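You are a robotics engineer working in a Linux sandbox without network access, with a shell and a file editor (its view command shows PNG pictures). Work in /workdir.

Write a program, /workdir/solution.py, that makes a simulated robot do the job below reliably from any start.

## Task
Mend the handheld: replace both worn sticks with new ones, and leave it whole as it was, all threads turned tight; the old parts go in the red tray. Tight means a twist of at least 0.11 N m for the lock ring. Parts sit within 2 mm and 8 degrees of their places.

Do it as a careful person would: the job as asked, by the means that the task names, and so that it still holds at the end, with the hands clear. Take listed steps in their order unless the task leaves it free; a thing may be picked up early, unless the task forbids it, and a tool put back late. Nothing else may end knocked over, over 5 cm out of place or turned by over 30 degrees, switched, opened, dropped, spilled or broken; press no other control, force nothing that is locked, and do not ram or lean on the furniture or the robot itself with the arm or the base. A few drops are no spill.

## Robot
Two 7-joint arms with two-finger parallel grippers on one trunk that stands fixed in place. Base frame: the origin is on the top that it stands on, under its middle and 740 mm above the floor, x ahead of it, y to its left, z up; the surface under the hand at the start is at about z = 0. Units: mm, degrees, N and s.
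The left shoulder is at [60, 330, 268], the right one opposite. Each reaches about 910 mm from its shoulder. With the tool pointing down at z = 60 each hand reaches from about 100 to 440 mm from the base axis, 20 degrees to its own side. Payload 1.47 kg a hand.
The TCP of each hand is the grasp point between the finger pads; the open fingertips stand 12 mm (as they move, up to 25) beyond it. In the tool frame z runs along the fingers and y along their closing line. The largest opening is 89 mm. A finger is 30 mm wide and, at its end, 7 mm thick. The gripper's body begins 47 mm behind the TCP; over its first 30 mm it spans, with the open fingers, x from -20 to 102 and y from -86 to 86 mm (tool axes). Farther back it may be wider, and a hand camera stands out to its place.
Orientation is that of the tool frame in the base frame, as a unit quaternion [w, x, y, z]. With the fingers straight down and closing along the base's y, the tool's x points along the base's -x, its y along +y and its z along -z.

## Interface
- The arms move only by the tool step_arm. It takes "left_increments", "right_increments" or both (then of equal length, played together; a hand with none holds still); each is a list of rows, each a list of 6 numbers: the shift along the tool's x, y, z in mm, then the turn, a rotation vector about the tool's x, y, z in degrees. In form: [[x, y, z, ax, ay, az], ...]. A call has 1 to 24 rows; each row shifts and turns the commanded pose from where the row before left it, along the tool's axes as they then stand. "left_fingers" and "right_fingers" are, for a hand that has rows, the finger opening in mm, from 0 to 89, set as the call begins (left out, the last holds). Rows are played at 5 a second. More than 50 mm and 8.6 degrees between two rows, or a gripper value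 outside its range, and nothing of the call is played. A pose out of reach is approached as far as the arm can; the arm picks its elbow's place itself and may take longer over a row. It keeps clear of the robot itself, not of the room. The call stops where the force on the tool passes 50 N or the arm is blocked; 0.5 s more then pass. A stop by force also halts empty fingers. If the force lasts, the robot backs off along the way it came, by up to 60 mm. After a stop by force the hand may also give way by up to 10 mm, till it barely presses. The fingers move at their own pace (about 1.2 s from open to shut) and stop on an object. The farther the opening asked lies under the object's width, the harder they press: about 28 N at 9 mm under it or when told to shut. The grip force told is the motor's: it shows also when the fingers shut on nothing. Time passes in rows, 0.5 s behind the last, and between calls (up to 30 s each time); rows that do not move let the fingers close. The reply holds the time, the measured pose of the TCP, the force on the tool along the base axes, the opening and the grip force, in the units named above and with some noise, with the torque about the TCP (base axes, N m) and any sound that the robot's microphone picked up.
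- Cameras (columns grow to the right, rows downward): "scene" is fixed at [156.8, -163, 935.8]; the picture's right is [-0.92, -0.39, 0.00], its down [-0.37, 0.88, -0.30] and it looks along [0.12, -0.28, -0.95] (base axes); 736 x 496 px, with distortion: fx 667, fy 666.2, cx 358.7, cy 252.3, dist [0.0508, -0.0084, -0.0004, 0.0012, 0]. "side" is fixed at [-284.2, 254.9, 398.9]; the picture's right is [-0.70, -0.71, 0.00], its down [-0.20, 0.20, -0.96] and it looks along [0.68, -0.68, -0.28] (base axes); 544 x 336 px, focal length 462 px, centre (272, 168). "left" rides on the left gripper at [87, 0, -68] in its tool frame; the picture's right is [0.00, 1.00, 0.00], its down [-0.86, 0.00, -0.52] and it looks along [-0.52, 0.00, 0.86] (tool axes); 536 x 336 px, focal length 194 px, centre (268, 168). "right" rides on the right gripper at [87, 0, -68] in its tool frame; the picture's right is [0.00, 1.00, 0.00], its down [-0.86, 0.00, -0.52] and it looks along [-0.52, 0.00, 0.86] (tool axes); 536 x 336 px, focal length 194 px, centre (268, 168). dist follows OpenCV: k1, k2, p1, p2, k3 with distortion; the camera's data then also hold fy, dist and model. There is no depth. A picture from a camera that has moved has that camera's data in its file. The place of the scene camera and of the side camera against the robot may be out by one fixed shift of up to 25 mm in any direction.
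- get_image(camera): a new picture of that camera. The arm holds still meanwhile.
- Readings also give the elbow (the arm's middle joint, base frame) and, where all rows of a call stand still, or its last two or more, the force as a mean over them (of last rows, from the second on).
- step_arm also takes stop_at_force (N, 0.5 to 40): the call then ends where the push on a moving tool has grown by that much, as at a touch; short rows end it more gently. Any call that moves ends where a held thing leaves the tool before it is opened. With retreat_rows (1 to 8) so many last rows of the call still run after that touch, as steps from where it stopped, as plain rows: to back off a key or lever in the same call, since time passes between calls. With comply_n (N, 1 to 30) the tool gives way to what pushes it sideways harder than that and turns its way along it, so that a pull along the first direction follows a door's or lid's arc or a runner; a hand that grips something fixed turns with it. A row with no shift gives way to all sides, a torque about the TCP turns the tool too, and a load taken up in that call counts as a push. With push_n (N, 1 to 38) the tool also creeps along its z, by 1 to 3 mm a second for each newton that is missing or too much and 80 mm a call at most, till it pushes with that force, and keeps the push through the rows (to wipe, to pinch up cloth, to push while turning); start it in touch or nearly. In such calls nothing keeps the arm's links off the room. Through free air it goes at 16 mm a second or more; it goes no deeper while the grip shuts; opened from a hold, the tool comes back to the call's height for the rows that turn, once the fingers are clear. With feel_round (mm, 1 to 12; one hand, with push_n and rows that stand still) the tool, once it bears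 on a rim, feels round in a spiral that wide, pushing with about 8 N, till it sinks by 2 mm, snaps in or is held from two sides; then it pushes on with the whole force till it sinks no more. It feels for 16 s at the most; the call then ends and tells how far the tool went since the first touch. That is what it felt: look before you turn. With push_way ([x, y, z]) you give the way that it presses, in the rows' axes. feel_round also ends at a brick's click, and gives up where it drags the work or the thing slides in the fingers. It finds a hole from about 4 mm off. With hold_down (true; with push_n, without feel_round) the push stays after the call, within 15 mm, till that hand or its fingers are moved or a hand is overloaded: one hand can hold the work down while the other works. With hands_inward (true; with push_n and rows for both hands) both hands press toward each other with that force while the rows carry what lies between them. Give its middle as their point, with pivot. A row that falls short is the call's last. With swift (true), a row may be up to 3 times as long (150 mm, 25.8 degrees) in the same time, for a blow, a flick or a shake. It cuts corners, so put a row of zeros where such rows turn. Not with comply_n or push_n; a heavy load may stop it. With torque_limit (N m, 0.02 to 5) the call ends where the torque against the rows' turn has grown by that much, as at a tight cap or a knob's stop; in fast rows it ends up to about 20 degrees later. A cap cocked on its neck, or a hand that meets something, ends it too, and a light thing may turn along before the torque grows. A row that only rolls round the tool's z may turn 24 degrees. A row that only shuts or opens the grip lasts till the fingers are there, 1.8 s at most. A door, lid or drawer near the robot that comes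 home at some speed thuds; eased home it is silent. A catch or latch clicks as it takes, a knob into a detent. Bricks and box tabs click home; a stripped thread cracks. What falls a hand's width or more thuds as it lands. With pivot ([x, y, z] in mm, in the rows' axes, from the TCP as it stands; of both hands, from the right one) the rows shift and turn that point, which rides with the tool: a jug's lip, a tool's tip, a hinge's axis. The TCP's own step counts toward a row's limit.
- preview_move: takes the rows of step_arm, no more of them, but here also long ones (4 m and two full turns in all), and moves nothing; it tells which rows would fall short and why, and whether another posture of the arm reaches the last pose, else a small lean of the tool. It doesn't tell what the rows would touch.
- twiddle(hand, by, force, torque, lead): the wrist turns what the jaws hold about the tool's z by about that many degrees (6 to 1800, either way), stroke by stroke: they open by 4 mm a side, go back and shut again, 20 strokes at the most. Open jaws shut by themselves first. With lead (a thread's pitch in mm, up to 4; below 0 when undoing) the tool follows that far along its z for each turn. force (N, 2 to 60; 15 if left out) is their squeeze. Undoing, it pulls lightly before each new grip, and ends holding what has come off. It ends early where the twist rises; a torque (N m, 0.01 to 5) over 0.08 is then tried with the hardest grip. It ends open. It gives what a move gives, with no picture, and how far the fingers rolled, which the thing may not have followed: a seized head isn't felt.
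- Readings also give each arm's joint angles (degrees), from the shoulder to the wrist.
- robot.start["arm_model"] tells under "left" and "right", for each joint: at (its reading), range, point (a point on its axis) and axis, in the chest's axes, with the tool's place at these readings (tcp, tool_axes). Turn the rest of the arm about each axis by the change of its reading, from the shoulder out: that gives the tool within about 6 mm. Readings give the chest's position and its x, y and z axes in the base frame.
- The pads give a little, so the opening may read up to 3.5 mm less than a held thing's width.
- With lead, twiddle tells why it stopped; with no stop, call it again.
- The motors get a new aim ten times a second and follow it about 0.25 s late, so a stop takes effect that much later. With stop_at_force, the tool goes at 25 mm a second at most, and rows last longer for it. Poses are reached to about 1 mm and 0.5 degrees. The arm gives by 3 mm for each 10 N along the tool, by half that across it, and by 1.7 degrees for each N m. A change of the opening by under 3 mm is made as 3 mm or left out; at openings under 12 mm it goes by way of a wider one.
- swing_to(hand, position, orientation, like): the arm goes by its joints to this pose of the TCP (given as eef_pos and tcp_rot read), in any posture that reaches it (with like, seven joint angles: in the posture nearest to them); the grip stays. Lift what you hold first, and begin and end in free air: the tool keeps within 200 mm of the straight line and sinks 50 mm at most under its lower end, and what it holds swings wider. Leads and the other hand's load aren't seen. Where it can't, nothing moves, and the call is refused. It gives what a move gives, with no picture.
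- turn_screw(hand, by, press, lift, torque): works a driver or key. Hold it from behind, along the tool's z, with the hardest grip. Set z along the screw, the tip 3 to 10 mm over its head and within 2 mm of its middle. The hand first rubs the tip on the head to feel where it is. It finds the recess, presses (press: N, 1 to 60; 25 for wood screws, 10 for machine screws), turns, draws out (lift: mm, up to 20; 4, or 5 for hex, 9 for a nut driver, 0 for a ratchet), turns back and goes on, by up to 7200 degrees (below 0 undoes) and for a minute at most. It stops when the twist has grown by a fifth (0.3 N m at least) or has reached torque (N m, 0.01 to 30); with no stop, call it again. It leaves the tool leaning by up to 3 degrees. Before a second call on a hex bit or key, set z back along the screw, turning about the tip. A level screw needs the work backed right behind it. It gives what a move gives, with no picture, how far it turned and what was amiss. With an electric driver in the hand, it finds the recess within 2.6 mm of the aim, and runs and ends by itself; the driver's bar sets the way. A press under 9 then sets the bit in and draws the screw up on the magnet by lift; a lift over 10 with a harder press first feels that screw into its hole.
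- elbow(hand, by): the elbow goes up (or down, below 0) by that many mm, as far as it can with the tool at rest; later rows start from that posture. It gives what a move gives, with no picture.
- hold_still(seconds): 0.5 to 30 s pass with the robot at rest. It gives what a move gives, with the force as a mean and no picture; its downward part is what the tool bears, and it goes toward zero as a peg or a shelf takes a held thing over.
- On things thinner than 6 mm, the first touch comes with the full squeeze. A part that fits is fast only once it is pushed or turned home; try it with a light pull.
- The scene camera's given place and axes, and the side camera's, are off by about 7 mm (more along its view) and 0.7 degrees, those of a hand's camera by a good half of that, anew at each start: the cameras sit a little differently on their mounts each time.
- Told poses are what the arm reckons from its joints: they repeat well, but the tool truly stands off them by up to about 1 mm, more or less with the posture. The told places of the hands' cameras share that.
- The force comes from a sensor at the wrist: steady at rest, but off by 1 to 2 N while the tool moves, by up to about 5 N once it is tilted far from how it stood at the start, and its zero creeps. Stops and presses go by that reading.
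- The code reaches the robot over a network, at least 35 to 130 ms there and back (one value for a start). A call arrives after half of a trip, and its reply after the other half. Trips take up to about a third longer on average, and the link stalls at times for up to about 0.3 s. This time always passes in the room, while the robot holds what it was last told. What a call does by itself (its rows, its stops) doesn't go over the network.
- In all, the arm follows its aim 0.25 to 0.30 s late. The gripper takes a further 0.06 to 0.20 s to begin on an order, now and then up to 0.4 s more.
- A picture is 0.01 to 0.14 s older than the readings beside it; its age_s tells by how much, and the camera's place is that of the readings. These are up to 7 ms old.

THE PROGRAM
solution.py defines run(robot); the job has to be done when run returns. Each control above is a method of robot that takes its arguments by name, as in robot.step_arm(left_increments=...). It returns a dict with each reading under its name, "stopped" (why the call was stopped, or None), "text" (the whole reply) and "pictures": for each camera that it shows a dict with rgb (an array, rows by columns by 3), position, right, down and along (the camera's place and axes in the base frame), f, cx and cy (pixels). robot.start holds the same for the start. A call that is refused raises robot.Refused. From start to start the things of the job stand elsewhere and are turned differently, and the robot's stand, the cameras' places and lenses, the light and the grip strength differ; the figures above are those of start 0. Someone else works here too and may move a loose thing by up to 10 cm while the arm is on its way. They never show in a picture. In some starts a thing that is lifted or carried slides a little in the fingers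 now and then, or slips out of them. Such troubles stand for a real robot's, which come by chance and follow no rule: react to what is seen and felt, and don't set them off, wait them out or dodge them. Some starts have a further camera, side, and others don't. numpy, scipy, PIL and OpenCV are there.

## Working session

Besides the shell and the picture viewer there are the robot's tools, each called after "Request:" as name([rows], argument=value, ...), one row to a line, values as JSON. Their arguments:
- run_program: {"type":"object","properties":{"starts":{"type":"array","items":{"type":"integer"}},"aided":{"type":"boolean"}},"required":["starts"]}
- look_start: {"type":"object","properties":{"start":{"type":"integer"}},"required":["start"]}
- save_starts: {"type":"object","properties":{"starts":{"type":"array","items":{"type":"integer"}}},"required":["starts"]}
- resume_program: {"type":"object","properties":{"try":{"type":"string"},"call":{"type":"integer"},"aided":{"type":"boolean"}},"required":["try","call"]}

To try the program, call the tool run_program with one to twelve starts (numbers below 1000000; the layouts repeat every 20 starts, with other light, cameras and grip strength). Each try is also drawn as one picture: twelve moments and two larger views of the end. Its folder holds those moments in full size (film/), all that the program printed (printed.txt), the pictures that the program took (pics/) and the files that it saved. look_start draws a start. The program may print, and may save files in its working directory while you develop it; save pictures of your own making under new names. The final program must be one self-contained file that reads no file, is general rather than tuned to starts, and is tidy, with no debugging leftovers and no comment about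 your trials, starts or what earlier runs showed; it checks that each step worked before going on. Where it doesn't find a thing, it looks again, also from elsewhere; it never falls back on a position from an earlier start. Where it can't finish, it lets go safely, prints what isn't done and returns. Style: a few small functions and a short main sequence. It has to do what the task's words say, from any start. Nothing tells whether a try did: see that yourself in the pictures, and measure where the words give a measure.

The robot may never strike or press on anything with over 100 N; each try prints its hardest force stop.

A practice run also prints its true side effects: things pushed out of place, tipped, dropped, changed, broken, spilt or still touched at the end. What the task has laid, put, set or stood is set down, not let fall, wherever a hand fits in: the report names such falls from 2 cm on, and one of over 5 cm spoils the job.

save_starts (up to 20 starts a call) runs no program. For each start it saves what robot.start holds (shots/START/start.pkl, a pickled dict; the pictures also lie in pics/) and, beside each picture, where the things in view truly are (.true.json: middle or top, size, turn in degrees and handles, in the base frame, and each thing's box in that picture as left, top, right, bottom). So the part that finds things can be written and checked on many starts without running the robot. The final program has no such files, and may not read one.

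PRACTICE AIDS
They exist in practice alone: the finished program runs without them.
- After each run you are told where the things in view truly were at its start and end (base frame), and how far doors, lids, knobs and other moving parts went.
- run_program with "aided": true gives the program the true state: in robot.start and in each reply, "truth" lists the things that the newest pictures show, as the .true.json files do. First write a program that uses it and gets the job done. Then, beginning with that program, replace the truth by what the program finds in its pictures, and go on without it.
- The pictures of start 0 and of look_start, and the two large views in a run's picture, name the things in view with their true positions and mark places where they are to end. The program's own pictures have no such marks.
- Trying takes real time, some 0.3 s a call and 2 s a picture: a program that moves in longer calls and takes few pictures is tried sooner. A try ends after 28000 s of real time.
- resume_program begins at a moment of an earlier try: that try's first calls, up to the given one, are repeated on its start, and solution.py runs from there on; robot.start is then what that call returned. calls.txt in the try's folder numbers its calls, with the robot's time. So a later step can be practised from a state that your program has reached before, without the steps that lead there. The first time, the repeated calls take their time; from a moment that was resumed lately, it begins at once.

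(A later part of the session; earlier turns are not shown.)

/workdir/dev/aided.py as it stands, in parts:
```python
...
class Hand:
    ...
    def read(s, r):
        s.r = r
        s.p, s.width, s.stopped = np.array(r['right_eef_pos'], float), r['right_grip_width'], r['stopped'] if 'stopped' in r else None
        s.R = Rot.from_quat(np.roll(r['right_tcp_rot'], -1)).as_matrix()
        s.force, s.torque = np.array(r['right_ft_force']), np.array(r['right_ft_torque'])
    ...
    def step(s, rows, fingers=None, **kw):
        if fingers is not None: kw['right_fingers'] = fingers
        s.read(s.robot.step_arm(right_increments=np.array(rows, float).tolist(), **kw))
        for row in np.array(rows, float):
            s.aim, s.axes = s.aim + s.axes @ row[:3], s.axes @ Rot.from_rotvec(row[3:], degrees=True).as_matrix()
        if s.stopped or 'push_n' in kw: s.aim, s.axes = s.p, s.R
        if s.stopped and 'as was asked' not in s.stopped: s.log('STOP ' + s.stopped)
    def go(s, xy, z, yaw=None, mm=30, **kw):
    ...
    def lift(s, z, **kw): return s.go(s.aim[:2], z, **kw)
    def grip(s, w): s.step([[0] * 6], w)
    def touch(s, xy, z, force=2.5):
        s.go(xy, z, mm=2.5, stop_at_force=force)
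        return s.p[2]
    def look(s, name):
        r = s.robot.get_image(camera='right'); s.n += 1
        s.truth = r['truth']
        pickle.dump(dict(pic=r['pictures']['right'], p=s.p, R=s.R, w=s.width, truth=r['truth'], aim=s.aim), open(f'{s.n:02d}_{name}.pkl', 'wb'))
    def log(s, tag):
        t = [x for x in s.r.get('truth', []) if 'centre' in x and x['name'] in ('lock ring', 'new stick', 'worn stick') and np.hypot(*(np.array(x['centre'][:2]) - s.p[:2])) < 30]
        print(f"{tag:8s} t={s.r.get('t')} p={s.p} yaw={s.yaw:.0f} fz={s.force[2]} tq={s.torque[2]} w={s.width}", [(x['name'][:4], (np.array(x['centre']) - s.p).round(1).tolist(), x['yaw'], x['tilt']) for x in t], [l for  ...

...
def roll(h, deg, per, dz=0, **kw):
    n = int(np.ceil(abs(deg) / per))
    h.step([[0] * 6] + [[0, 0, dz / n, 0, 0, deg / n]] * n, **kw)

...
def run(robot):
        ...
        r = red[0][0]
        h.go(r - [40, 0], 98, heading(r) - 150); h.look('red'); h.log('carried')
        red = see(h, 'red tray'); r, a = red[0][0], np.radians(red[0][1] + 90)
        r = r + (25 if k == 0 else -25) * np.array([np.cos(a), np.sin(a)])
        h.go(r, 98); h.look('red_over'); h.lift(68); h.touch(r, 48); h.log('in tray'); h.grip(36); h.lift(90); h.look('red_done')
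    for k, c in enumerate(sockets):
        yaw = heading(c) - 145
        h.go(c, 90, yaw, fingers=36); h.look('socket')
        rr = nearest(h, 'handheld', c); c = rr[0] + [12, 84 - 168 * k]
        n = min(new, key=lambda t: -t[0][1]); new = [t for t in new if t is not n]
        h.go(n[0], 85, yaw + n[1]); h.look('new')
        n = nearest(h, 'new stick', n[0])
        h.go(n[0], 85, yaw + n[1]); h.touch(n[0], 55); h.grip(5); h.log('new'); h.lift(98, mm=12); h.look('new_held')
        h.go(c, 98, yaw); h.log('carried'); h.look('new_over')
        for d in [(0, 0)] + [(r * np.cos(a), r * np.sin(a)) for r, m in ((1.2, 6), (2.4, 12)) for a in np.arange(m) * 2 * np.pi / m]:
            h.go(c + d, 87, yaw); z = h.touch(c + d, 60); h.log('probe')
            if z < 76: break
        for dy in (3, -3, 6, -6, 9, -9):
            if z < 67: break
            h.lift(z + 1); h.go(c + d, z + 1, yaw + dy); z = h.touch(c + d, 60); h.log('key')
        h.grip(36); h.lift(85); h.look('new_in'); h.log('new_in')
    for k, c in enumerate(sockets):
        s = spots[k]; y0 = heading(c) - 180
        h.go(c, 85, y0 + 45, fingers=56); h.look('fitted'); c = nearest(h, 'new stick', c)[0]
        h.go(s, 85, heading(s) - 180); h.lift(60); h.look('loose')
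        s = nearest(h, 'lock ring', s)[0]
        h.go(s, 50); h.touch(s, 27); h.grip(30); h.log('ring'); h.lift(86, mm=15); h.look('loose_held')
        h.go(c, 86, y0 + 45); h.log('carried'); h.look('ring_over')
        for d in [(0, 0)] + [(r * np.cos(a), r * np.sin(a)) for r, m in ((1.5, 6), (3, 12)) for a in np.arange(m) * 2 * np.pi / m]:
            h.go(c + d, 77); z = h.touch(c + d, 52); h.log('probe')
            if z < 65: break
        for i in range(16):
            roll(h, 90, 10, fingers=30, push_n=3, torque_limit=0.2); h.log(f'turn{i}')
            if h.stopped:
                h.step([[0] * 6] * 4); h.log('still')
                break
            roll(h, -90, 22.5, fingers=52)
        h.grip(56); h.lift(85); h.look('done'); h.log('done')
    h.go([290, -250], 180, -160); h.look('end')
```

```bash
cd /workdir; ls runs; cut -c1-200 runs/019_start2/printed.txt
```

```text
002_start1
003_start11
003_start13
004_start0
004_start11
004_start13
007_start11
007_start33
008_start11
009_start11
009_start13
010_start11
011_start11
012_start11
013_start11
014_start11
015_start11
016_start11
017_start11
018_start11
019_start13
019_start2
work     t=13.9 p=[ 291.2 -277.9  200.8] yaw=-2 fz=-0.2 tq=0.0 w=58.0 [] []
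down     t=39.8 p=[ 241.2 -122.3   54.8] yaw=-176 fz=0.1 tq=0.01 w=54.8 [('lock', [0.8, 1.3, -21.8], -90.0, 0), ('worn', [-1.2, 1.3, -22.8], -90.0, 0)] []
pull7 -3.0 t=75.6 p=[ 241.6 -121.5   61.7] yaw=-86 fz=-2.8 tq=0.0 w=42.4 [('lock', [0.4, 0.5, -23.7], -100.0, 1), ('worn', [-1.6, 0.5, -27.7], -90.0, 1)] []
pull8 -0.4 t=83.0 p=[ 241.2 -121.8   62.5] yaw=-86 fz=-0.2 tq=0.0 w=42.4 [('lock', [-0.2, 0.8, -23.5], -11.0, 0), ('worn', [-2.2, 0.8, -30.5], -90.0, 0)] []
off      t=84.4 p=[ 241.7 -121.7   88. ] yaw=-86 fz=-0.3 tq=0.0 w=42.4 [('lock', [0.3, 0.7, -24.0], -11.0, 0), ('worn', [-2.7, 0.7, -56.0], -90.0, 0)] []
carried  t=86.0 p=[220.5 -33.4  87.1] yaw=-119 fz=-0.2 tq=0.0 w=42.4 [('lock', [0.5, 0.4, -24.1], -43.0, 0)] []
parked   t=89.4 p=[221.  -34.1  29.2] yaw=-118 fz=0.6 tq=0.0 w=42.4 [('lock', [0.0, 0.1, -23.2], -43.0, 0)] []
down     t=97.5 p=[ 242.  -289.    55.3] yaw=-212 fz=0.1 tq=0.01 w=55.6 [('lock', [0.0, 0.0, -22.3], -90.0, 0), ('worn', [-1.0, 0.0, -23.3], -90.0, 0)] []
pull7 -0.4 t=133.3 p=[ 241.8 -289.3   63.3] yaw=-122 fz=-0.3 tq=0.01 w=44.1 [('lock', [0.2, 0.3, -24.3], -89.0, 0), ('worn', [-1.8, 0.3, -31.3], -90.0, 0)] []
off      t=134.6 p=[ 241.7 -288.5   88.9] yaw=-122 fz=-0.1 tq=0.01 w=44.1 [('lock', [0.3, 0.5, -24.9], -89.0, 0), ('worn', [-1.7, -0.5, -56.9], -90.0, 0)] []
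carried  t=137.1 p=[283.6 -32.9  87.2] yaw=-127 fz=-0.1 tq=0.01 w=44.1 [('lock', [0.4, -0.1, -24.2], -94.0, 0)] []
parked   t=140.5 p=[284.2 -33.4  30. ] yaw=-127 fz=0.6 tq=0.0 w=44.1 [('lock', [-0.2, 0.4, -24.0], -94.0, 0)] []
worn     t=147.2 p=[ 240.  -120.2   64.9] yaw=-96 fz=0.2 tq=0.0 w=17.6 [('worn', [-1.0, -0.8, -32.9], -90.0, 1)] []
out      t=148.8 p=[ 239.8 -120.8   98. ] yaw=-96 fz=-0.4 tq=0.01 w=17.6 [('worn', [-0.8, -1.2, -32.0], -90.0, 1)] []
carried  t=150.6 p=[ 353.4 -250.4   97.9] yaw=-137 fz=-0.2 tq=0.0 w=17.6 [('worn', [-1.4, 0.4, -32.9], -130.0, 1)] []
in tray  t=154.8 p=[ 414.8 -262.9   54.7] yaw=-136 fz=0.6 tq=0.01 w=17.6 [('worn', [-1.8, -0.1, -32.7], -130.0, 1)] []
worn     t=161.4 p=[ 241.8 -288.    65.4] yaw=-132 fz=0.0 tq=0.01 w=18.1 [('worn', [-1.8, -2.0, -33.4], -90.0, 0)] []
out      t=163.0 p=[ 241.8 -288.5   97.9] yaw=-132 fz=-0.1 tq=0.01 w=18.1 [('worn', [-1.8, -1.5, -32.9], -90.0, 0)] []
carried  t=164.5 p=[ 354.4 -250.7   97.7] yaw=-137 fz=0.0 tq=0.01 w=18.1 [('worn', [-2.4, -1.3, -32.7], -94.0, 0)] []
in tray  t=168.2 p=[ 372.4 -238.7   55.4] yaw=-137 fz=0.7 tq=0.01 w=18.1 [('worn', [-2.4, -1.3, -33.4], -94.0, 0)] []
new      t=179.3 p=[354.3 -81.2  54.8] yaw=-77 fz=0.0 tq=0.01 w=18.1 [('new ', [-1.3, -0.8, -31.8], -71.0, 3)] []
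carried  t=182.1 p=[ 241.9 -120.5   98.2] yaw=-96 fz=-0.2 tq=0.01 w=18.1 [('new ', [-1.9, -0.5, -32.2], -90.0, 4)] []
probe    t=185.6 p=[ 242.3 -120.3   64.8] yaw=-96 fz=-0.1 tq=0.0 w=18.1 [('new ', [-2.3, -0.7, -31.8], -90.0, 2)] []
new_in   t=187.5 p=[ 242.5 -120.6   85.4] yaw=-96 fz=-0.3 tq=0.01 w=36.3 [('new ', [-2.5, -0.4, -53.4], -90.0, 0)] []
new      t=196.8 p=[ 371.  -131.8   55. ] yaw=-113 fz=0.3 tq=0.01 w=18.1 [('new ', [-1.0, -2.2, -33.0], -71.0, 0)] []
carried  t=200.2 p=[ 241.6 -289.    97.3] yaw=-132 fz=-0.3 tq=0.0 w=18.1 [('new ', [-1.6, -1.0, -32.3], -90.0, 1)] []
probe    t=203.3 p=[ 241.8 -288.8   69.8] yaw=-132 fz=-0.2 tq=0.0 w=18.1 [('new ', [-1.8, -1.2, -32.8], -90.0, 1)] []
key      t=206.1 p=[ 242.2 -289.2   70.3] yaw=-130 fz=0.6 tq=0.0 w=18.1 [('new ', [-2.2, -0.8, -33.3], -87.0, 0)] []
key      t=208.7 p=[ 242.9 -288.7   70.2] yaw=-135 fz=0.7 tq=0.02 w=18.1 [('new ', [-1.9, -1.3, -33.2], -93.0, 0)] []
key      t=211.5 p=[ 241.3 -288.7   70.4] yaw=-127 fz=0.2 tq=0.01 w=18.1 [('new ', [-1.3, -1.3, -32.4], -84.0, 0)] []
key      t=214.3 p=[ 241.9 -289.1   70.2] yaw=-138 fz=-0.1 tq=0.01 w=18.1 [('new ', [-1.9, -0.9, -32.2], -96.0, 1)] []
key      t=217.2 p=[ 242.1 -289.    70.4] yaw=-124 fz=0.1 tq=0.0 w=18.1 [('new ', [-1.1, -2.0, -32.4], -81.0, 1)] []
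key      t=220.2 p=[ 241.9 -289.    70.5] yaw=-141 fz=0.0 tq=0.01 w=18.1 [('new ', [-1.9, -1.0, -32.5], -99.0, 1)] []
new_in   t=222.1 p=[ 242.4 -289.3   84.9] yaw=-141 fz=-0.1 tq=0.0 w=36.3 [('new ', [-2.4, -0.7, -52.9], -90.0, 0)] []
ring     t=231.5 p=[220.6 -34.8  25.6] yaw=-119 fz=0.0 tq=0.01 w=42.4 [('lock', [1.4, 0.8, -19.6], -43.0, 0)] []
carried  t=234.6 p=[ 241.9 -122.4   84.6] yaw=-86 fz=-0.2 tq=0.0 w=42.4 [('new ', [-1.9, 1.4, -52.6], -90.0, 0), ('lock', [0.1, 1.4, -19.6], -11.0, 0)] []
probe    t=238.0 p=[ 241.8 -121.7   55.8] yaw=-86 fz=0.7 tq=0.02 w=42.4 [('new ', [-1.8, 1.7, -23.8], -91.0, 0), ('lock', [0.2, 1.7, -19.8], -11.0, 0)] []
turn0    t=240.5 p=[ 241.3 -121.1   55.3] yaw=-176 fz=2.7 tq=0.03 w=42.4 [('new ', [-0.3, 0.1, -23.3], -92.0, 0), ('lock', [1.7, 0.1, -20.3], -101.0, 0)] []
turn1    t=246.5 p=[ 241.8 -121.2   54.5] yaw=-176 fz=3.0 tq=0.03 w=42.4 [('new ', [-0.8, 0.2, -22.5], -91.0, 0), ('lock', [1.2, 0.2, -19.5], 169.0, 0)] []
turn2    t=251.8 p=[ 242.4 -121.3   53.2] yaw=-176 fz=0.2 tq=0.02 w=42.4 [('new ', [-1.4, 0.3, -21.2], -91.0, 0), ('lock', [0.6, 0.3, -18.2], 79.0, 0)] []
turn3    t=257.9 p=[ 242.3 -121.4   52.8] yaw=-176 fz=2.3 tq=0.02 w=42.4 [('new ', [-2.3, 0.4, -20.8], -91.0, 0), ('lock', [-0.3, 0.4, -18.8], -11.0, 0)] []
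turn4    t=263.2 p=[ 242.7 -121.5   52.9] yaw=-176 fz=2.8 tq=0.02 w=42.4 [('new ', [-1.7, 0.5, -20.9], -92.0, 0), ('lock', [0.3, -0.5, -18.9], -101.0, 0)] []
turn5    t=268.6 p=[ 242.1 -121.1   52.9] yaw=-176 fz=3.8 tq=-0.01 w=42.4 [('new ', [-2.1, 0.1, -20.9], -91.0, 0), ('lock', [-0.1, 0.1, -19.9], 169.0, 0)] []
turn6    t=274.2 p=[ 242.3 -121.3   52.8] yaw=-176 fz=3.2 tq=0.03 w=42.4 [('new ', [-1.3, 0.3, -20.8], -91.0, 0), ('lock', [0.7, 0.3, -19.8], 79.0, 0)] []
STOP stopped in row 6 (right hand): the torque grew by the amount asked; the commanded pose is now the measured one t=278.9 p=[ 242.5 -121.4   53.2] yaw=-119 fz=0.9 tq=0.04 w=42.4 [('new ', [-1.5, 0.4
turn7    t=278.9 p=[ 242.5 -121.4   53.2] yaw=-119 fz=0.9 tq=0.04 w=42.4 [('new ', [-1.5, 0.4, -21.2], -91.0, 0), ('lock', [0.5, 0.4, -20.2], 46.0, 0)] []
still    t=280.2 p=[ 242.5 -121.4   53.2] yaw=-119 fz=0.4 tq=0.02 w=42.4 [('new ', [-1.5, 0.4, -21.2], -91.0, 0), ('lock', [0.5, 0.4, -20.2], 46.0, 0)] []
done     t=282.2 p=[ 242.4 -120.9   84.9] yaw=-119 fz=0.1 tq=0.01 w=56.1 [('new ', [-1.4, -0.1, -52.9], -91.0, 0), ('lock', [0.6, -0.1, -51.9], 46.0, 0)] []
ring     t=292.1 p=[283.8 -33.2  26.8] yaw=-127 fz=0.2 tq=0.02 w=44.1 [('lock', [0.2, 0.2, -20.8], -94.0, 0)] []
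carried  t=296.1 p=[ 242.8 -289.1   86.1] yaw=-122 fz=0.0 tq=0.02 w=44.1 [('new ', [-1.8, 0.1, -54.1], -90.0, 0), ('lock', [0.2, 0.1, -21.1], -89.0, 0)] []
probe    t=299.5 p=[ 243.1 -289.2   57.1] yaw=-122 fz=0.8 tq=0.01 w=44.1 [('new ', [-2.1, 0.2, -25.1], -89.0, 0), ('lock', [-0.1, 0.2, -21.1], -89.0, 0)] []
turn0    t=302.1 p=[ 243.  -289.4   56.7] yaw=-212 fz=4.0 tq=0.04 w=44.1 [('new ', [-2.0, 0.4, -24.7], -89.0, 0), ('lock', [0.0, 0.4, -21.7], -179.0, 0)] []
turn1    t=307.2 p=[ 243.2 -289.2   55.7] yaw=-212 fz=0.4 tq=0.01 w=44.1 [('new ', [-2.2, 0.2, -23.7], -89.0, 0), ('lock', [-0.2, 0.2, -20.7], 91.0, 0)] []
turn2    t=312.5 p=[ 243.1 -289.4   55. ] yaw=-212 fz=0.5 tq=0.01 w=44.1 [('new ', [-2.1, 0.4, -23.0], -89.0, 0), ('lock', [-0.1, 0.4, -20.0], 1.0, 0)] []
turn3    t=317.8 p=[ 243.1 -289.2   53.8] yaw=-213 fz=4.0 tq=0.04 w=44.1 [('new ', [-2.1, 0.2, -21.8], -89.0, 0), ('lock', [-0.1, 0.2, -19.8], -89.0, 0)] []
turn4    t=323.1 p=[ 242.8 -289.1   53.1] yaw=-212 fz=3.7 tq=0.03 w=44.1 [('new ', [-1.8, 0.1, -21.1], -89.0, 0), ('lock', [0.2, 0.1, -19.1], -179.0, 0)] []
turn5    t=328.5 p=[ 243.4 -289.9   52.6] yaw=-212 fz=3.8 tq=0.04 w=44.1 [('new ', [-2.4, 0.9, -20.6], -89.0, 0), ('lock', [-0.4, 0.9, -19.6], 91.0, 0)] []
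turn6    t=333.4 p=[ 243.6 -290.    52.7] yaw=-212 fz=4.0 tq=0.03 w=44.1 [('new ', [-2.6, 1.0, -20.7], -89.0, 0), ('lock', [-0.6, 1.0, -19.7], 2.0, 0)] []
turn7    t=338.8 p=[ 243.8 -289.5   52.5] yaw=-212 fz=2.9 tq=0.13 w=43.7 [('new ', [-2.8, 0.5, -20.5], -90.0, 0), ('lock', [-0.8, 0.5, -19.5], -84.0, 0)] []
STOP stopped in row 4 (right hand): the torque grew by the amount asked; the commanded pose is now the measured one t=342.7 p=[ 242.3 -288.2   52.4] yaw=-136 fz=0.6 tq=0.05 w=42.8 [('new ', [-1.3, -0.
turn8    t=342.7 p=[ 242.3 -288.2   52.4] yaw=-136 fz=0.6 tq=0.05 w=42.8 [('new ', [-1.3, -0.8, -20.4], -90.0, 0), ('lock', [-0.3, 0.2, -19.4], -88.0, 0)] []
still    t=344.1 p=[ 242.3 -288.2   52.4] yaw=-136 fz=0.2 tq=0.08 w=42.8 [('new ', [-1.3, -0.8, -20.4], -90.0, 0), ('lock', [-0.3, 0.2, -19.4], -88.0, 0)] []
done     t=346.2 p=[ 242.  -288.5   84.9] yaw=-136 fz=0.0 tq=0.01 w=56.1 [('new ', [-1.0, -0.5, -52.9], -90.0, 0), ('lock', [0.0, 0.5, -51.9], -88.0, 0)] []
```

```bash
cd /workdir; python3 - <<'E'
s=open('dev/aided.py').read()
old=s[s.index("        for i in range(16):\n            roll(h, 90, 10"):s.index("        h.grip(56); h.lift(85); h.look('done')")]
new='''        turned = 0
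        for i in range(16):
            y = h.yaw
            roll(h, 90, 15 if 0 < i < 6 else 9, 0.375, fingers=30, torque_limit=0.1, **(dict(push_n=2) if i == 0 else {})); h.log(f'turn{i}')
            while h.stopped or h.torque[2] > 0.07:
                if h.yaw < y0 - 50 or h.torque[2] > 0.22 and not h.stopped: break
                h.step([[0, 0, 0, 0, 0, 3]] + [[0] * 6] * 3); h.log('snug')
            turned += y - h.yaw
            if h.torque[2] > 0.22: break
            h.grip(52); h.go(c, 56, h.yaw); roll(h, -90, 22.5)
        print('TURNED', turned)
'''
s=s.replace(old,new)
old=s[s.index("        for dy in (3, -3"):s.index("        h.grip(36); h.lift(85); h.look('new_in')")]
new='''        for dy in (0, 4, -4, 8, -8):
            if z < 67: break
            h.go(c + d - [1, 0], z + 1, yaw + dy); z = h.touch(c + d - [1, 0], 60); h.log('key')
'''
s=s.replace(old,new).replace("c = rr[0] + [12, 84 - 168 * k]","c = rr[0] + [11.7, 84 - 168 * k]")
s=s.replace("if s.stopped and 'as was asked' not in s.stopped:","if s.stopped and 'asked' not in s.stopped:")
s=s.replace("h.go([290, -250], 180, -160); h.look('end')","h.go([290, -250], 180, -160); h.look('end'); print(' ' * 2100)")
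open('dev/aided.py','w').write(s)
E
cat dev/base.py dev/plan.py dev/aided.py > solution.py; nproc
```

```text
2
```

Request:
run_program(starts=[3,4,5,6,7,8,9,10], aided=true)

```text
start 3: the program ran to its end; ended at 374 s after 271 calls; force stops 0; side effects: none; picture: runs/020_start3/film.png
truly, at the start (base frame, mm): new stick middle [439.0, -237.0, 22.0], turned -96.0 degrees; new stick middle [434.0, -291.0, 22.0], turned -96.0 degrees; lock ring middle [292.0, -221.0, 33.0], turned -90.0 degrees; lock ring middle [292.0, -389.0, 33.0], turned -90.0 degrees; worn stick middle [290.0, -221.0, 32.0], turned -90.0 degrees; worn stick middle [290.0, -389.0, 32.0], turned -90.0 degrees; red tray top [418.0, -424.0, 4.0], turned 87.0 degrees; drift logger middle [488.0, 52.0, 33.0], turned -90.0 degrees; wiring chart middle [636.0, 135.0, 133.0], turned -90.0 degrees; blue plug middle [370.0, -54.0, 6.0], turned -180.0 degrees; red plug middle [327.0, -54.0, 6.0], turned -180.0 degrees; stick jig middle [488.0, 218.0, 45.0], turned -90.0 degrees; yellow plug middle [284.0, -54.0, 6.0], turned -180.0 degrees; red tray middle [418.0, -424.0, 9.0], turned 87.0 degrees; green plug middle [241.0, -54.0, 6.0], turned -180.0 degrees; green tray middle [438.0, -264.0, 6.0], turned -96.0 degrees
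truly, at the end (base frame, mm): new stick middle [291.0, -221.0, 32.0], turned -89.0 degrees; new stick middle [290.0, -389.0, 32.0], turned -91.0 degrees; lock ring middle [293.0, -221.0, 33.0], turned -6.0 degrees; lock ring middle [292.0, -389.0, 33.0], turned -89.0 degrees; worn stick middle [414.0, -449.0, 22.0], turned -134.0 degrees; worn stick middle [417.0, -399.0, 22.0], turned -95.0 degrees; red tray top [418.0, -424.0, 4.0], turned 87.0 degrees; handheld middle [280.0, -305.0, 20.0], turned -90.0 degrees; green tray middle [438.0, -264.0, 6.0], turned -96.0 degrees; yellow plug middle [284.0, -54.0, 6.0], turned -180.0 degrees; red plug middle [327.0, -54.0, 6.0], turned -180.0 degrees; green plug middle [241.0, -54.0, 6.0], turned -180.0 degrees; blue plug middle [370.0, -54.0, 6.0], turned -180.0 degrees; red tray middle [418.0, -424.0, 9.0], turned 87.0 degrees; leaflet middle [619.0, -331.0, 133.0], turned -89.0 degrees; stick jig middle [488.0, 218.0, 45.0], turned -90.0 degrees
1], -91.0, 0), ('lock', [-0.2, -0.3, -21.1], -88.0, 0)] []
snug     t=368.5 p=[ 291.7 -388.7   54.4] yaw=-240 fz=0.2 tq=0.29 w=44.0 [('new ', [-1.7, -0.3, -22.4], -91.0, 0), ('lock', [0.3, -0.3, -21.4], -89.0, 0)] []
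TURNED 721.0257490153872
done     t=370.7 p=[ 292.  -388.9   85.2] yaw=-240 fz=0.1 tq=0.0 w=56.0 [('new ', [-2.0, -0.1, -53.2], -91.0, 0), ('lock', [0.0, -0.1, -52.2], -89.0, 0)] []

start 4: the program ran to its end; ended at 375 s after 275 calls; force stops 0; side effects: none; picture: runs/020_start4/film.png
truly, at the start (base frame, mm): new stick middle [369.0, -115.0, 22.0], turned -68.0 degrees; new stick middle [389.0, -165.0, 22.0], turned -68.0 degrees; lock ring middle [242.0, -121.0, 33.0], turned -90.0 degrees; lock ring middle [242.0, -289.0, 33.0], turned -90.0 degrees; worn stick middle [240.0, -121.0, 32.0], turned -90.0 degrees; worn stick middle [240.0, -289.0, 32.0], turned -90.0 degrees; red tray top [365.0, -293.0, 4.0], turned 26.0 degrees; red tray middle [365.0, -293.0, 9.0], turned 26.0 degrees; handheld middle [230.0, -205.0, 20.0], turned -90.0 degrees; leaflet middle [564.0, -250.0, 133.0], turned -90.0 degrees; green tray middle [381.0, -140.0, 6.0], turned -68.0 degrees; blue plug middle [320.0, 46.0, 6.0], turned -180.0 degrees; red plug middle [277.0, 46.0, 6.0], turned -180.0 degrees; drift logger middle [438.0, 152.0, 33.0], turned -90.0 degrees; yellow plug middle [234.0, 46.0, 6.0], turned -180.0 degrees; green plug middle [191.0, 46.0, 6.0], turned -180.0 degrees
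truly, at the end (base frame, mm): new stick middle [241.0, -120.0, 32.0], turned -90.0 degrees; new stick middle [239.0, -288.0, 32.0], turned -94.0 degrees; lock ring middle [243.0, -121.0, 33.0], turned -11.0 degrees; lock ring middle [241.0, -289.0, 33.0], turned -89.0 degrees; worn stick middle [342.0, -304.0, 22.0], turned -137.0 degrees; worn stick middle [387.0, -283.0, 22.0], turned -100.0 degrees; red tray top [365.0, -293.0, 4.0], turned 26.0 degrees; handheld middle [230.0, -204.0, 20.0], turned -90.0 degrees; red tray middle [365.0, -293.0, 9.0], turned 26.0 degrees; green tray middle [381.0, -140.0, 6.0], turned -68.0 degrees; leaflet middle [564.0, -250.0, 133.0], turned -90.0 degrees; stick jig middle [438.0, 318.0, 45.0], turned -90.0 degrees; red plug middle [277.0, 46.0, 6.0], turned -180.0 degrees; blue plug middle [320.0, 46.0, 6.0], turned -180.0 degrees; yellow plug middle [234.0, 46.0, 6.0], turned -180.0 degrees; green plug middle [191.0, 46.0, 6.0], turned -180.0 degrees
.0], -94.0, 0), ('lock', [-0.3, -0.9, -23.0], -88.0, 0)] []
snug     t=371.8 p=[ 241.5 -288.    56. ] yaw=-136 fz=0.3 tq=0.32 w=42.9 [('new ', [-2.5, 0.0, -24.0], -94.0, 0), ('lock', [-0.5, -1.0, -23.0], -89.0, 0)] []
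TURNED 734.1032584976272
done     t=373.8 p=[ 240.9 -288.2   85.1] yaw=-136 fz=0.0 tq=0.0 w=55.9 [('new ', [-1.9, 0.2, -53.1], -94.0, 0), ('lock', [0.1, -0.8, -52.1], -89.0, 0)] []

start 5: the program ran to its end; ended at 446 s after 300 calls; force stops 0; side effects: none; picture: runs/020_start5/film.png
truly, at the start (base frame, mm): new stick middle [393.0, -100.0, 22.0], turned -81.0 degrees; new stick middle [401.0, -153.0, 22.0], turned -81.0 degrees; lock ring middle [292.0, -171.0, 33.0], turned -90.0 degrees; lock ring middle [292.0, -339.0, 33.0], turned -90.0 degrees; worn stick middle [290.0, -171.0, 32.0], turned -90.0 degrees; worn stick middle [290.0, -339.0, 32.0], turned -90.0 degrees; red tray top [416.0, -356.0, 4.0], turned -92.0 degrees; red tray middle [416.0, -356.0, 9.0], turned -92.0 degrees; leaflet middle [587.0, -290.0, 133.0], turned -95.0 degrees; green tray middle [399.0, -126.0, 6.0], turned -81.0 degrees; blue plug middle [370.0, -5.0, 6.0], turned -180.0 degrees; red plug middle [327.0, -5.0, 6.0], turned -180.0 degrees; handheld middle [280.0, -255.0, 20.0], turned -90.0 degrees; yellow plug middle [284.0, -5.0, 6.0], turned -180.0 degrees; drift logger middle [488.0, 102.0, 33.0], turned -90.0 degrees; green plug middle [241.0, -5.0, 6.0], turned -180.0 degrees
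truly, at the end (base frame, mm): new stick middle [291.0, -172.0, 32.0], turned -90.0 degrees; new stick middle [291.0, -340.0, 32.0], turned -90.0 degrees; lock ring middle [293.0, -172.0, 33.0], turned -87.0 degrees; lock ring middle [334.0, -83.0, 6.0], turned -4.0 degrees; worn stick middle [415.0, -330.0, 22.0], turned -133.0 degrees; worn stick middle [413.0, -382.0, 22.0], turned -96.0 degrees; red tray top [416.0, -356.0, 4.0], turned -92.0 degrees; handheld middle [280.0, -256.0, 20.0], turned -90.0 degrees; red tray middle [416.0, -356.0, 9.0], turned -92.0 degrees; green tray middle [399.0, -126.0, 6.0], turned -81.0 degrees; yellow plug middle [284.0, -5.0, 6.0], turned -180.0 degrees; red plug middle [327.0, -5.0, 6.0], turned -180.0 degrees; green plug middle [241.0, -5.0, 6.0], turned -180.0 degrees; leaflet middle [587.0, -290.0, 133.0], turned -95.0 degrees; blue plug middle [370.0, -5.0, 6.0], turned -180.0 degrees; stick jig middle [488.0, 268.0, 45.0], turned -90.0 degrees
], -90.0, 0)] []
turn14   t=428.4 p=[ 292.2 -338.8   59.1] yaw=-109 fz=-0.5 tq=0.01 w=29.6 [('new ', [-1.2, -1.2, -27.1], -90.0, 0)] []
turn15   t=435.4 p=[ 292.1 -338.8   59.1] yaw=-109 fz=-0.6 tq=0.01 w=29.6 [('new ', [-1.1, -1.2, -27.1], -90.0, 0)] []
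TURNED 1321.5533772825293
done     t=441.1 p=[ 292.2 -339.    88.5] yaw=-19 fz=-0.7 tq=0.01 w=55.6 [('new ', [-1.2, -1.0, -56.5], -90.0, 0)] []

start 6: the program ran to its end; ended at 404 s after 281 calls; force stops 0; side effects: none; picture: runs/020_start6/film.png
truly, at the start (base frame, mm): new stick middle [430.0, -103.0, 22.0], turned -80.0 degrees; new stick middle [439.0, -156.0, 22.0], turned -80.0 degrees; lock ring middle [292.0, -121.0, 33.0], turned -90.0 degrees; lock ring middle [292.0, -289.0, 33.0], turned -90.0 degrees; worn stick middle [290.0, -121.0, 32.0], turned -90.0 degrees; worn stick middle [290.0, -289.0, 32.0], turned -90.0 degrees; red tray top [411.0, -324.0, 4.0], turned 104.0 degrees; green tray middle [436.0, -129.0, 6.0], turned -80.0 degrees; leaflet middle [606.0, -251.0, 133.0], turned -90.0 degrees; blue plug middle [370.0, 45.0, 6.0], turned -180.0 degrees; red plug middle [327.0, 45.0, 6.0], turned -180.0 degrees; drift logger middle [488.0, 152.0, 33.0], turned -90.0 degrees; handheld middle [280.0, -205.0, 20.0], turned -90.0 degrees; yellow plug middle [284.0, 45.0, 6.0], turned -180.0 degrees; green plug middle [241.0, 45.0, 6.0], turned -180.0 degrees; red tray middle [411.0, -324.0, 9.0], turned 104.0 degrees
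truly, at the end (base frame, mm): new stick middle [290.0, -121.0, 32.0], turned -91.0 degrees; new stick middle [290.0, -289.0, 32.0], turned -91.0 degrees; lock ring middle [293.0, -121.0, 33.0], turned -88.0 degrees; lock ring middle [292.0, -289.0, 33.0], turned -85.0 degrees; worn stick middle [415.0, -348.0, 22.0], turned -136.0 degrees; worn stick middle [403.0, -299.0, 22.0], turned -104.0 degrees; red tray top [411.0, -324.0, 4.0], turned 104.0 degrees; handheld middle [280.0, -205.0, 20.0], turned -90.0 degrees; red tray middle [411.0, -324.0, 9.0], turned 104.0 degrees; green tray middle [436.0, -129.0, 6.0], turned -80.0 degrees; leaflet middle [606.0, -251.0, 133.0], turned -90.0 degrees; yellow plug middle [284.0, 45.0, 6.0], turned -180.0 degrees; red plug middle [327.0, 45.0, 6.0], turned -180.0 degrees; green plug middle [241.0, 45.0, 6.0], turned -180.0 degrees; stick jig middle [488.0, 318.0, 45.0], turned -90.0 degrees; blue plug middle [370.0, 45.0, 6.0], turned -180.0 degrees
-24.5], -91.0, 0), ('lock', [1.1, 0.9, -23.5], -82.0, 0)] []
snug     t=400.0 p=[ 290.5 -289.7   56.5] yaw=-131 fz=0.5 tq=0.31 w=42.5 [('new ', [-0.5, 0.7, -24.5], -91.0, 0), ('lock', [0.5, 0.7, -23.5], -85.0, 0)] []
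TURNED 725.6026608508756
done     t=402.1 p=[ 291.  -290.1   84.8] yaw=-131 fz=0.0 tq=-0.01 w=55.5 [('new ', [-1.0, 1.1, -52.8], -91.0, 0), ('lock', [1.0, 1.1, -51.8], -85.0, 0)] []

start 7: the program ran to its end; ended at 383 s after 268 calls; force stops 0; side effects: none; picture: runs/020_start7/film.png
truly, at the start (base frame, mm): new stick middle [403.0, -170.0, 22.0], turned -72.0 degrees; new stick middle [419.0, -221.0, 22.0], turned -72.0 degrees; lock ring middle [292.0, -221.0, 33.0], turned -90.0 degrees; lock ring middle [292.0, -389.0, 33.0], turned -90.0 degrees; worn stick middle [290.0, -221.0, 32.0], turned -90.0 degrees; worn stick middle [290.0, -389.0, 32.0], turned -90.0 degrees; red tray top [408.0, -363.0, 4.0], turned -100.0 degrees; handheld middle [280.0, -305.0, 20.0], turned -90.0 degrees; drift logger middle [488.0, 52.0, 33.0], turned -90.0 degrees; blue plug middle [370.0, -54.0, 6.0], turned -180.0 degrees; red plug middle [327.0, -54.0, 6.0], turned -180.0 degrees; red tray middle [408.0, -363.0, 9.0], turned -100.0 degrees; yellow plug middle [284.0, -54.0, 6.0], turned -180.0 degrees; green plug middle [241.0, -54.0, 6.0], turned -180.0 degrees; green tray middle [413.0, -195.0, 6.0], turned -72.0 degrees; wiring chart middle [636.0, 135.0, 133.0], turned -90.0 degrees
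truly, at the end (base frame, mm): new stick middle [291.0, -220.0, 32.0], turned -90.0 degrees; new stick middle [289.0, -389.0, 32.0], turned -90.0 degrees; lock ring middle [293.0, -220.0, 33.0], turned -6.0 degrees; lock ring middle [291.0, -388.0, 33.0], turned -88.0 degrees; worn stick middle [411.0, -338.0, 22.0], turned -125.0 degrees; worn stick middle [402.0, -388.0, 22.0], turned -86.0 degrees; red tray top [408.0, -363.0, 4.0], turned -100.0 degrees; handheld middle [280.0, -304.0, 20.0], turned -90.0 degrees; green tray middle [417.0, -199.0, 6.0], turned -71.0 degrees; red tray middle [408.0, -363.0, 9.0], turned -100.0 degrees; yellow plug middle [284.0, -54.0, 6.0], turned -180.0 degrees; red plug middle [327.0, -54.0, 6.0], turned -180.0 degrees; green plug middle [241.0, -54.0, 6.0], turned -180.0 degrees; blue plug middle [370.0, -54.0, 6.0], turned -180.0 degrees; leaflet middle [604.0, -356.0, 133.0], turned -91.0 degrees; stick jig middle [488.0, 218.0, 45.0], turned -90.0 degrees
.9], -90.0, 0), ('lock', [1.0, 0.8, -22.9], -87.0, 0)] []
snug     t=378.8 p=[ 291.3 -388.7   55.9] yaw=-166 fz=0.1 tq=0.46 w=42.8 [('new ', [-2.3, -0.3, -23.9], -90.0, 0), ('lock', [-0.3, 0.7, -22.9], -88.0, 0)] []
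TURNED 736.8970810094975
done     t=380.7 p=[ 290.9 -388.9   85.1] yaw=-166 fz=0.1 tq=-0.01 w=56.0 [('new ', [-1.9, -0.1, -53.1], -90.0, 0), ('lock', [0.1, 0.9, -52.1], -88.0, 0)] []

start 8: the program ran to its end; ended at 376 s after 262 calls; force stops 0; side effects: none; picture: runs/020_start8/film.png
truly, at the start (base frame, mm): new stick middle [435.0, -102.0, 22.0], turned -109.0 degrees; new stick middle [417.0, -153.0, 22.0], turned -109.0 degrees; lock ring middle [292.0, -121.0, 33.0], turned -90.0 degrees; lock ring middle [292.0, -289.0, 33.0], turned -90.0 degrees; worn stick middle [290.0, -121.0, 32.0], turned -90.0 degrees; worn stick middle [290.0, -289.0, 32.0], turned -90.0 degrees; red tray top [412.0, -326.0, 4.0], turned -170.0 degrees; green tray middle [428.0, -128.0, 6.0], turned -109.0 degrees; blue plug middle [370.0, 45.0, 6.0], turned -180.0 degrees; red plug middle [327.0, 45.0, 6.0], turned -180.0 degrees; drift logger middle [488.0, 152.0, 33.0], turned -90.0 degrees; yellow plug middle [284.0, 45.0, 6.0], turned -180.0 degrees; leaflet middle [611.0, -265.0, 133.0], turned -89.0 degrees; handheld middle [280.0, -205.0, 20.0], turned -90.0 degrees; green plug middle [241.0, 45.0, 6.0], turned -180.0 degrees; wiring chart middle [636.0, 235.0, 133.0], turned -90.0 degrees
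truly, at the end (base frame, mm): new stick middle [291.0, -121.0, 32.0], turned -88.0 degrees; new stick middle [289.0, -289.0, 32.0], turned -91.0 degrees; lock ring middle [293.0, -121.0, 33.0], turned -91.0 degrees; lock ring middle [291.0, -289.0, 33.0], turned -83.0 degrees; worn stick middle [434.0, -322.0, 22.0], turned -138.0 degrees; worn stick middle [385.0, -331.0, 22.0], turned -104.0 degrees; red tray top [412.0, -326.0, 4.0], turned -170.0 degrees; handheld middle [280.0, -205.0, 20.0], turned -90.0 degrees; red tray middle [412.0, -326.0, 9.0], turned -170.0 degrees; green tray middle [428.0, -128.0, 6.0], turned -109.0 degrees; leaflet middle [611.0, -265.0, 133.0], turned -89.0 degrees; yellow plug middle [284.0, 45.0, 6.0], turned -180.0 degrees; red plug middle [327.0, 45.0, 6.0], turned -180.0 degrees; green plug middle [241.0, 45.0, 6.0], turned -180.0 degrees; blue plug middle [370.0, 45.0, 6.0], turned -180.0 degrees; stick jig middle [488.0, 318.0, 45.0], turned -90.0 degrees
.9], -91.0, 0), ('lock', [-0.5, 0.1, -21.9], -81.0, 0)] []
snug     t=371.2 p=[ 291.4 -289.    54.9] yaw=-218 fz=0.1 tq=0.33 w=42.2 [('new ', [-2.4, 0.0, -22.9], -91.0, 0), ('lock', [-0.4, 0.0, -21.9], -83.0, 0)] []
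TURNED 723.6095633805843
done     t=373.5 p=[ 291.3 -289.    85. ] yaw=-218 fz=0.1 tq=-0.01 w=55.4 [('new ', [-2.3, 0.0, -53.0], -91.0, 0), ('lock', [-0.3, 0.0, -52.0], -83.0, 0)] []

start 9: the program ran to its end; ended at 386 s after 283 calls; force stops 0; side effects: none; picture: runs/020_start9/film.png
truly, at the start (base frame, mm): new stick middle [394.0, -142.0, 22.0], turned -90.0 degrees; new stick middle [394.0, -196.0, 22.0], turned -90.0 degrees; lock ring middle [292.0, -171.0, 33.0], turned -90.0 degrees; lock ring middle [292.0, -339.0, 33.0], turned -90.0 degrees; worn stick middle [290.0, -171.0, 32.0], turned -90.0 degrees; worn stick middle [290.0, -339.0, 32.0], turned -90.0 degrees; red tray top [407.0, -310.0, 4.0], turned -90.0 degrees; drift logger middle [488.0, 102.0, 33.0], turned -90.0 degrees; blue plug middle [370.0, -5.0, 6.0], turned -180.0 degrees; red plug middle [327.0, -5.0, 6.0], turned -180.0 degrees; wiring chart middle [636.0, 185.0, 133.0], turned -90.0 degrees; yellow plug middle [284.0, -5.0, 6.0], turned -180.0 degrees; green tray middle [396.0, -169.0, 6.0], turned -90.0 degrees; leaflet middle [583.0, -265.0, 133.0], turned -96.0 degrees; red tray middle [407.0, -310.0, 9.0], turned -90.0 degrees; green plug middle [241.0, -5.0, 6.0], turned -180.0 degrees
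truly, at the end (base frame, mm): new stick middle [291.0, -170.0, 32.0], turned -91.0 degrees; new stick middle [290.0, -339.0, 32.0], turned -90.0 degrees; lock ring middle [293.0, -171.0, 33.0], turned -87.0 degrees; lock ring middle [291.0, -339.0, 33.0], turned -6.0 degrees; worn stick middle [405.0, -284.0, 22.0], turned -126.0 degrees; worn stick middle [405.0, -335.0, 22.0], turned -89.0 degrees; red tray top [407.0, -310.0, 4.0], turned -90.0 degrees; handheld middle [280.0, -255.0, 20.0], turned -90.0 degrees; red tray middle [407.0, -310.0, 9.0], turned -90.0 degrees; green tray middle [396.0, -169.0, 6.0], turned -90.0 degrees; yellow plug middle [284.0, -5.0, 6.0], turned -180.0 degrees; leaflet middle [583.0, -265.0, 133.0], turned -96.0 degrees; red plug middle [327.0, -5.0, 6.0], turned -180.0 degrees; green plug middle [241.0, -5.0, 6.0], turned -180.0 degrees; blue plug middle [370.0, -5.0, 6.0], turned -180.0 degrees; stick jig middle [488.0, 268.0, 45.0], turned -90.0 degrees
 -22.3], -90.0, 0), ('lock', [-1.9, 1.6, -21.3], -5.0, 0)] []
snug     t=381.1 p=[ 292.6 -340.2   54.4] yaw=-235 fz=0.0 tq=0.53 w=42.8 [('new ', [-2.6, 1.2, -22.4], -90.0, 0), ('lock', [-1.6, 1.2, -21.4], -6.0, 0)] []
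TURNED 727.532348520924
done     t=383.3 p=[ 293.5 -340.1   85.5] yaw=-235 fz=-0.2 tq=0.01 w=56.0 [('new ', [-3.5, 1.1, -53.5], -90.0, 0), ('lock', [-2.5, 1.1, -52.5], -6.0, 0)] []

start 10: the program ran to its end; ended at 538 s after 403 calls; force stops 0; side effects: none; picture: runs/020_start10/film.png
truly, at the start (base frame, mm): new stick middle [383.0, -161.0, 22.0], turned -90.0 degrees; new stick middle [383.0, -215.0, 22.0], turned -90.0 degrees; lock ring middle [242.0, -221.0, 33.0], turned -90.0 degrees; lock ring middle [242.0, -389.0, 33.0], turned -90.0 degrees; worn stick middle [240.0, -221.0, 32.0], turned -90.0 degrees; worn stick middle [240.0, -389.0, 32.0], turned -90.0 degrees; red tray top [384.0, -391.0, 4.0], turned 31.0 degrees; drift logger middle [438.0, 52.0, 33.0], turned -90.0 degrees; wiring chart middle [586.0, 135.0, 133.0], turned -90.0 degrees; leaflet middle [581.0, -369.0, 133.0], turned -90.0 degrees; red tray middle [384.0, -391.0, 9.0], turned 31.0 degrees; blue plug middle [320.0, -54.0, 6.0], turned -180.0 degrees; green tray middle [385.0, -188.0, 6.0], turned -90.0 degrees; red plug middle [277.0, -54.0, 6.0], turned -180.0 degrees; handheld middle [230.0, -305.0, 20.0], turned -90.0 degrees; stick jig middle [438.0, 218.0, 45.0], turned -90.0 degrees
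truly, at the end (base frame, mm): new stick middle [164.0, -100.0, 12.0], turned -24.0 degrees; new stick middle [245.0, -461.0, 12.0], turned -25.0 degrees; lock ring middle [279.0, -222.0, 46.0], turned -108.0 degrees; lock ring middle [170.0, -121.0, 18.0], turned -101.0 degrees; worn stick middle [277.0, -222.0, 42.0], turned -105.0 degrees; worn stick middle [405.0, -377.0, 22.0], turned -107.0 degrees; red tray top [384.0, -391.0, 4.0], turned 31.0 degrees; handheld middle [248.0, -300.0, 27.0], turned -105.0 degrees; green tray middle [385.0, -188.0, 6.0], turned -90.0 degrees; red tray middle [384.0, -391.0, 9.0], turned 31.0 degrees; red plug middle [277.0, -54.0, 6.0], turned -180.0 degrees; blue plug middle [320.0, -54.0, 6.0], turned -180.0 degrees; yellow plug middle [250.0, -51.0, 6.0], turned 3.0 degrees; green plug middle [191.0, -54.0, 6.0], turned -180.0 degrees; leaflet middle [581.0, -369.0, 133.0], turned -90.0 degrees; stick jig middle [438.0, 218.0, 45.0], turned -90.0 degrees
7], -25.0, 94)] []
turn14   t=522.8 p=[ 243.8 -454.8   58.2] yaw=-243 fz=0.4 tq=0.0 w=29.9 [('new ', [1.2, -6.2, -46.2], -25.0, 94)] []
turn15   t=529.8 p=[ 243.7 -455.3   58.5] yaw=-243 fz=-0.1 tq=0.01 w=29.9 [('new ', [1.3, -5.7, -46.5], -25.0, 94)] []
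TURNED 1439.9027491737663
done     t=535.6 p=[ 244.3 -455.2   88. ] yaw=-153 fz=0.1 tq=0.01 w=56.1 [('new ', [0.7, -5.8, -76.0], -25.0, 94)] []
```

```bash
cd /workdir; ls -d runs/02*; grep -h -e TURNED -e STOP -e SWING -e Error runs/02*/printed.txt | cut -c1-200
```

```text
runs/020_start10
runs/020_start3
runs/020_start4
runs/020_start5
runs/020_start6
runs/020_start7
runs/020_start8
runs/020_start9
STOP stopped in row 4 (right hand): the held thing left the tool; the commanded pose is now the measured one t=78.2 p=[ 242.6 -221.3   88.2] yaw=-104 fz=-0.2 tq=0.0 w=29.9 [('lock', [-0.6, 0.3, -52.2]
STOP stopped in row 4 (right hand): the held thing left the tool; the commanded pose is now the measured one t=144.7 p=[ 297.7 -314.    98.4] yaw=-140 fz=0.0 tq=0.0 w=5.4 [] []
TURNED 1440.1675273518147
TURNED 1439.9027491737663
TURNED 722.0259872036304
TURNED 721.0257490153872
TURNED 722.924101980592
TURNED 734.1032584976272
TURNED 723.2281767321849
TURNED 1321.5533772825293
TURNED 732.0852500169958
TURNED 725.6026608508756
TURNED 722.8853316345737
TURNED 736.8970810094975
TURNED 724.300570290934
TURNED 723.6095633805843
TURNED 723.5580228089518
TURNED 727.532348520924
```

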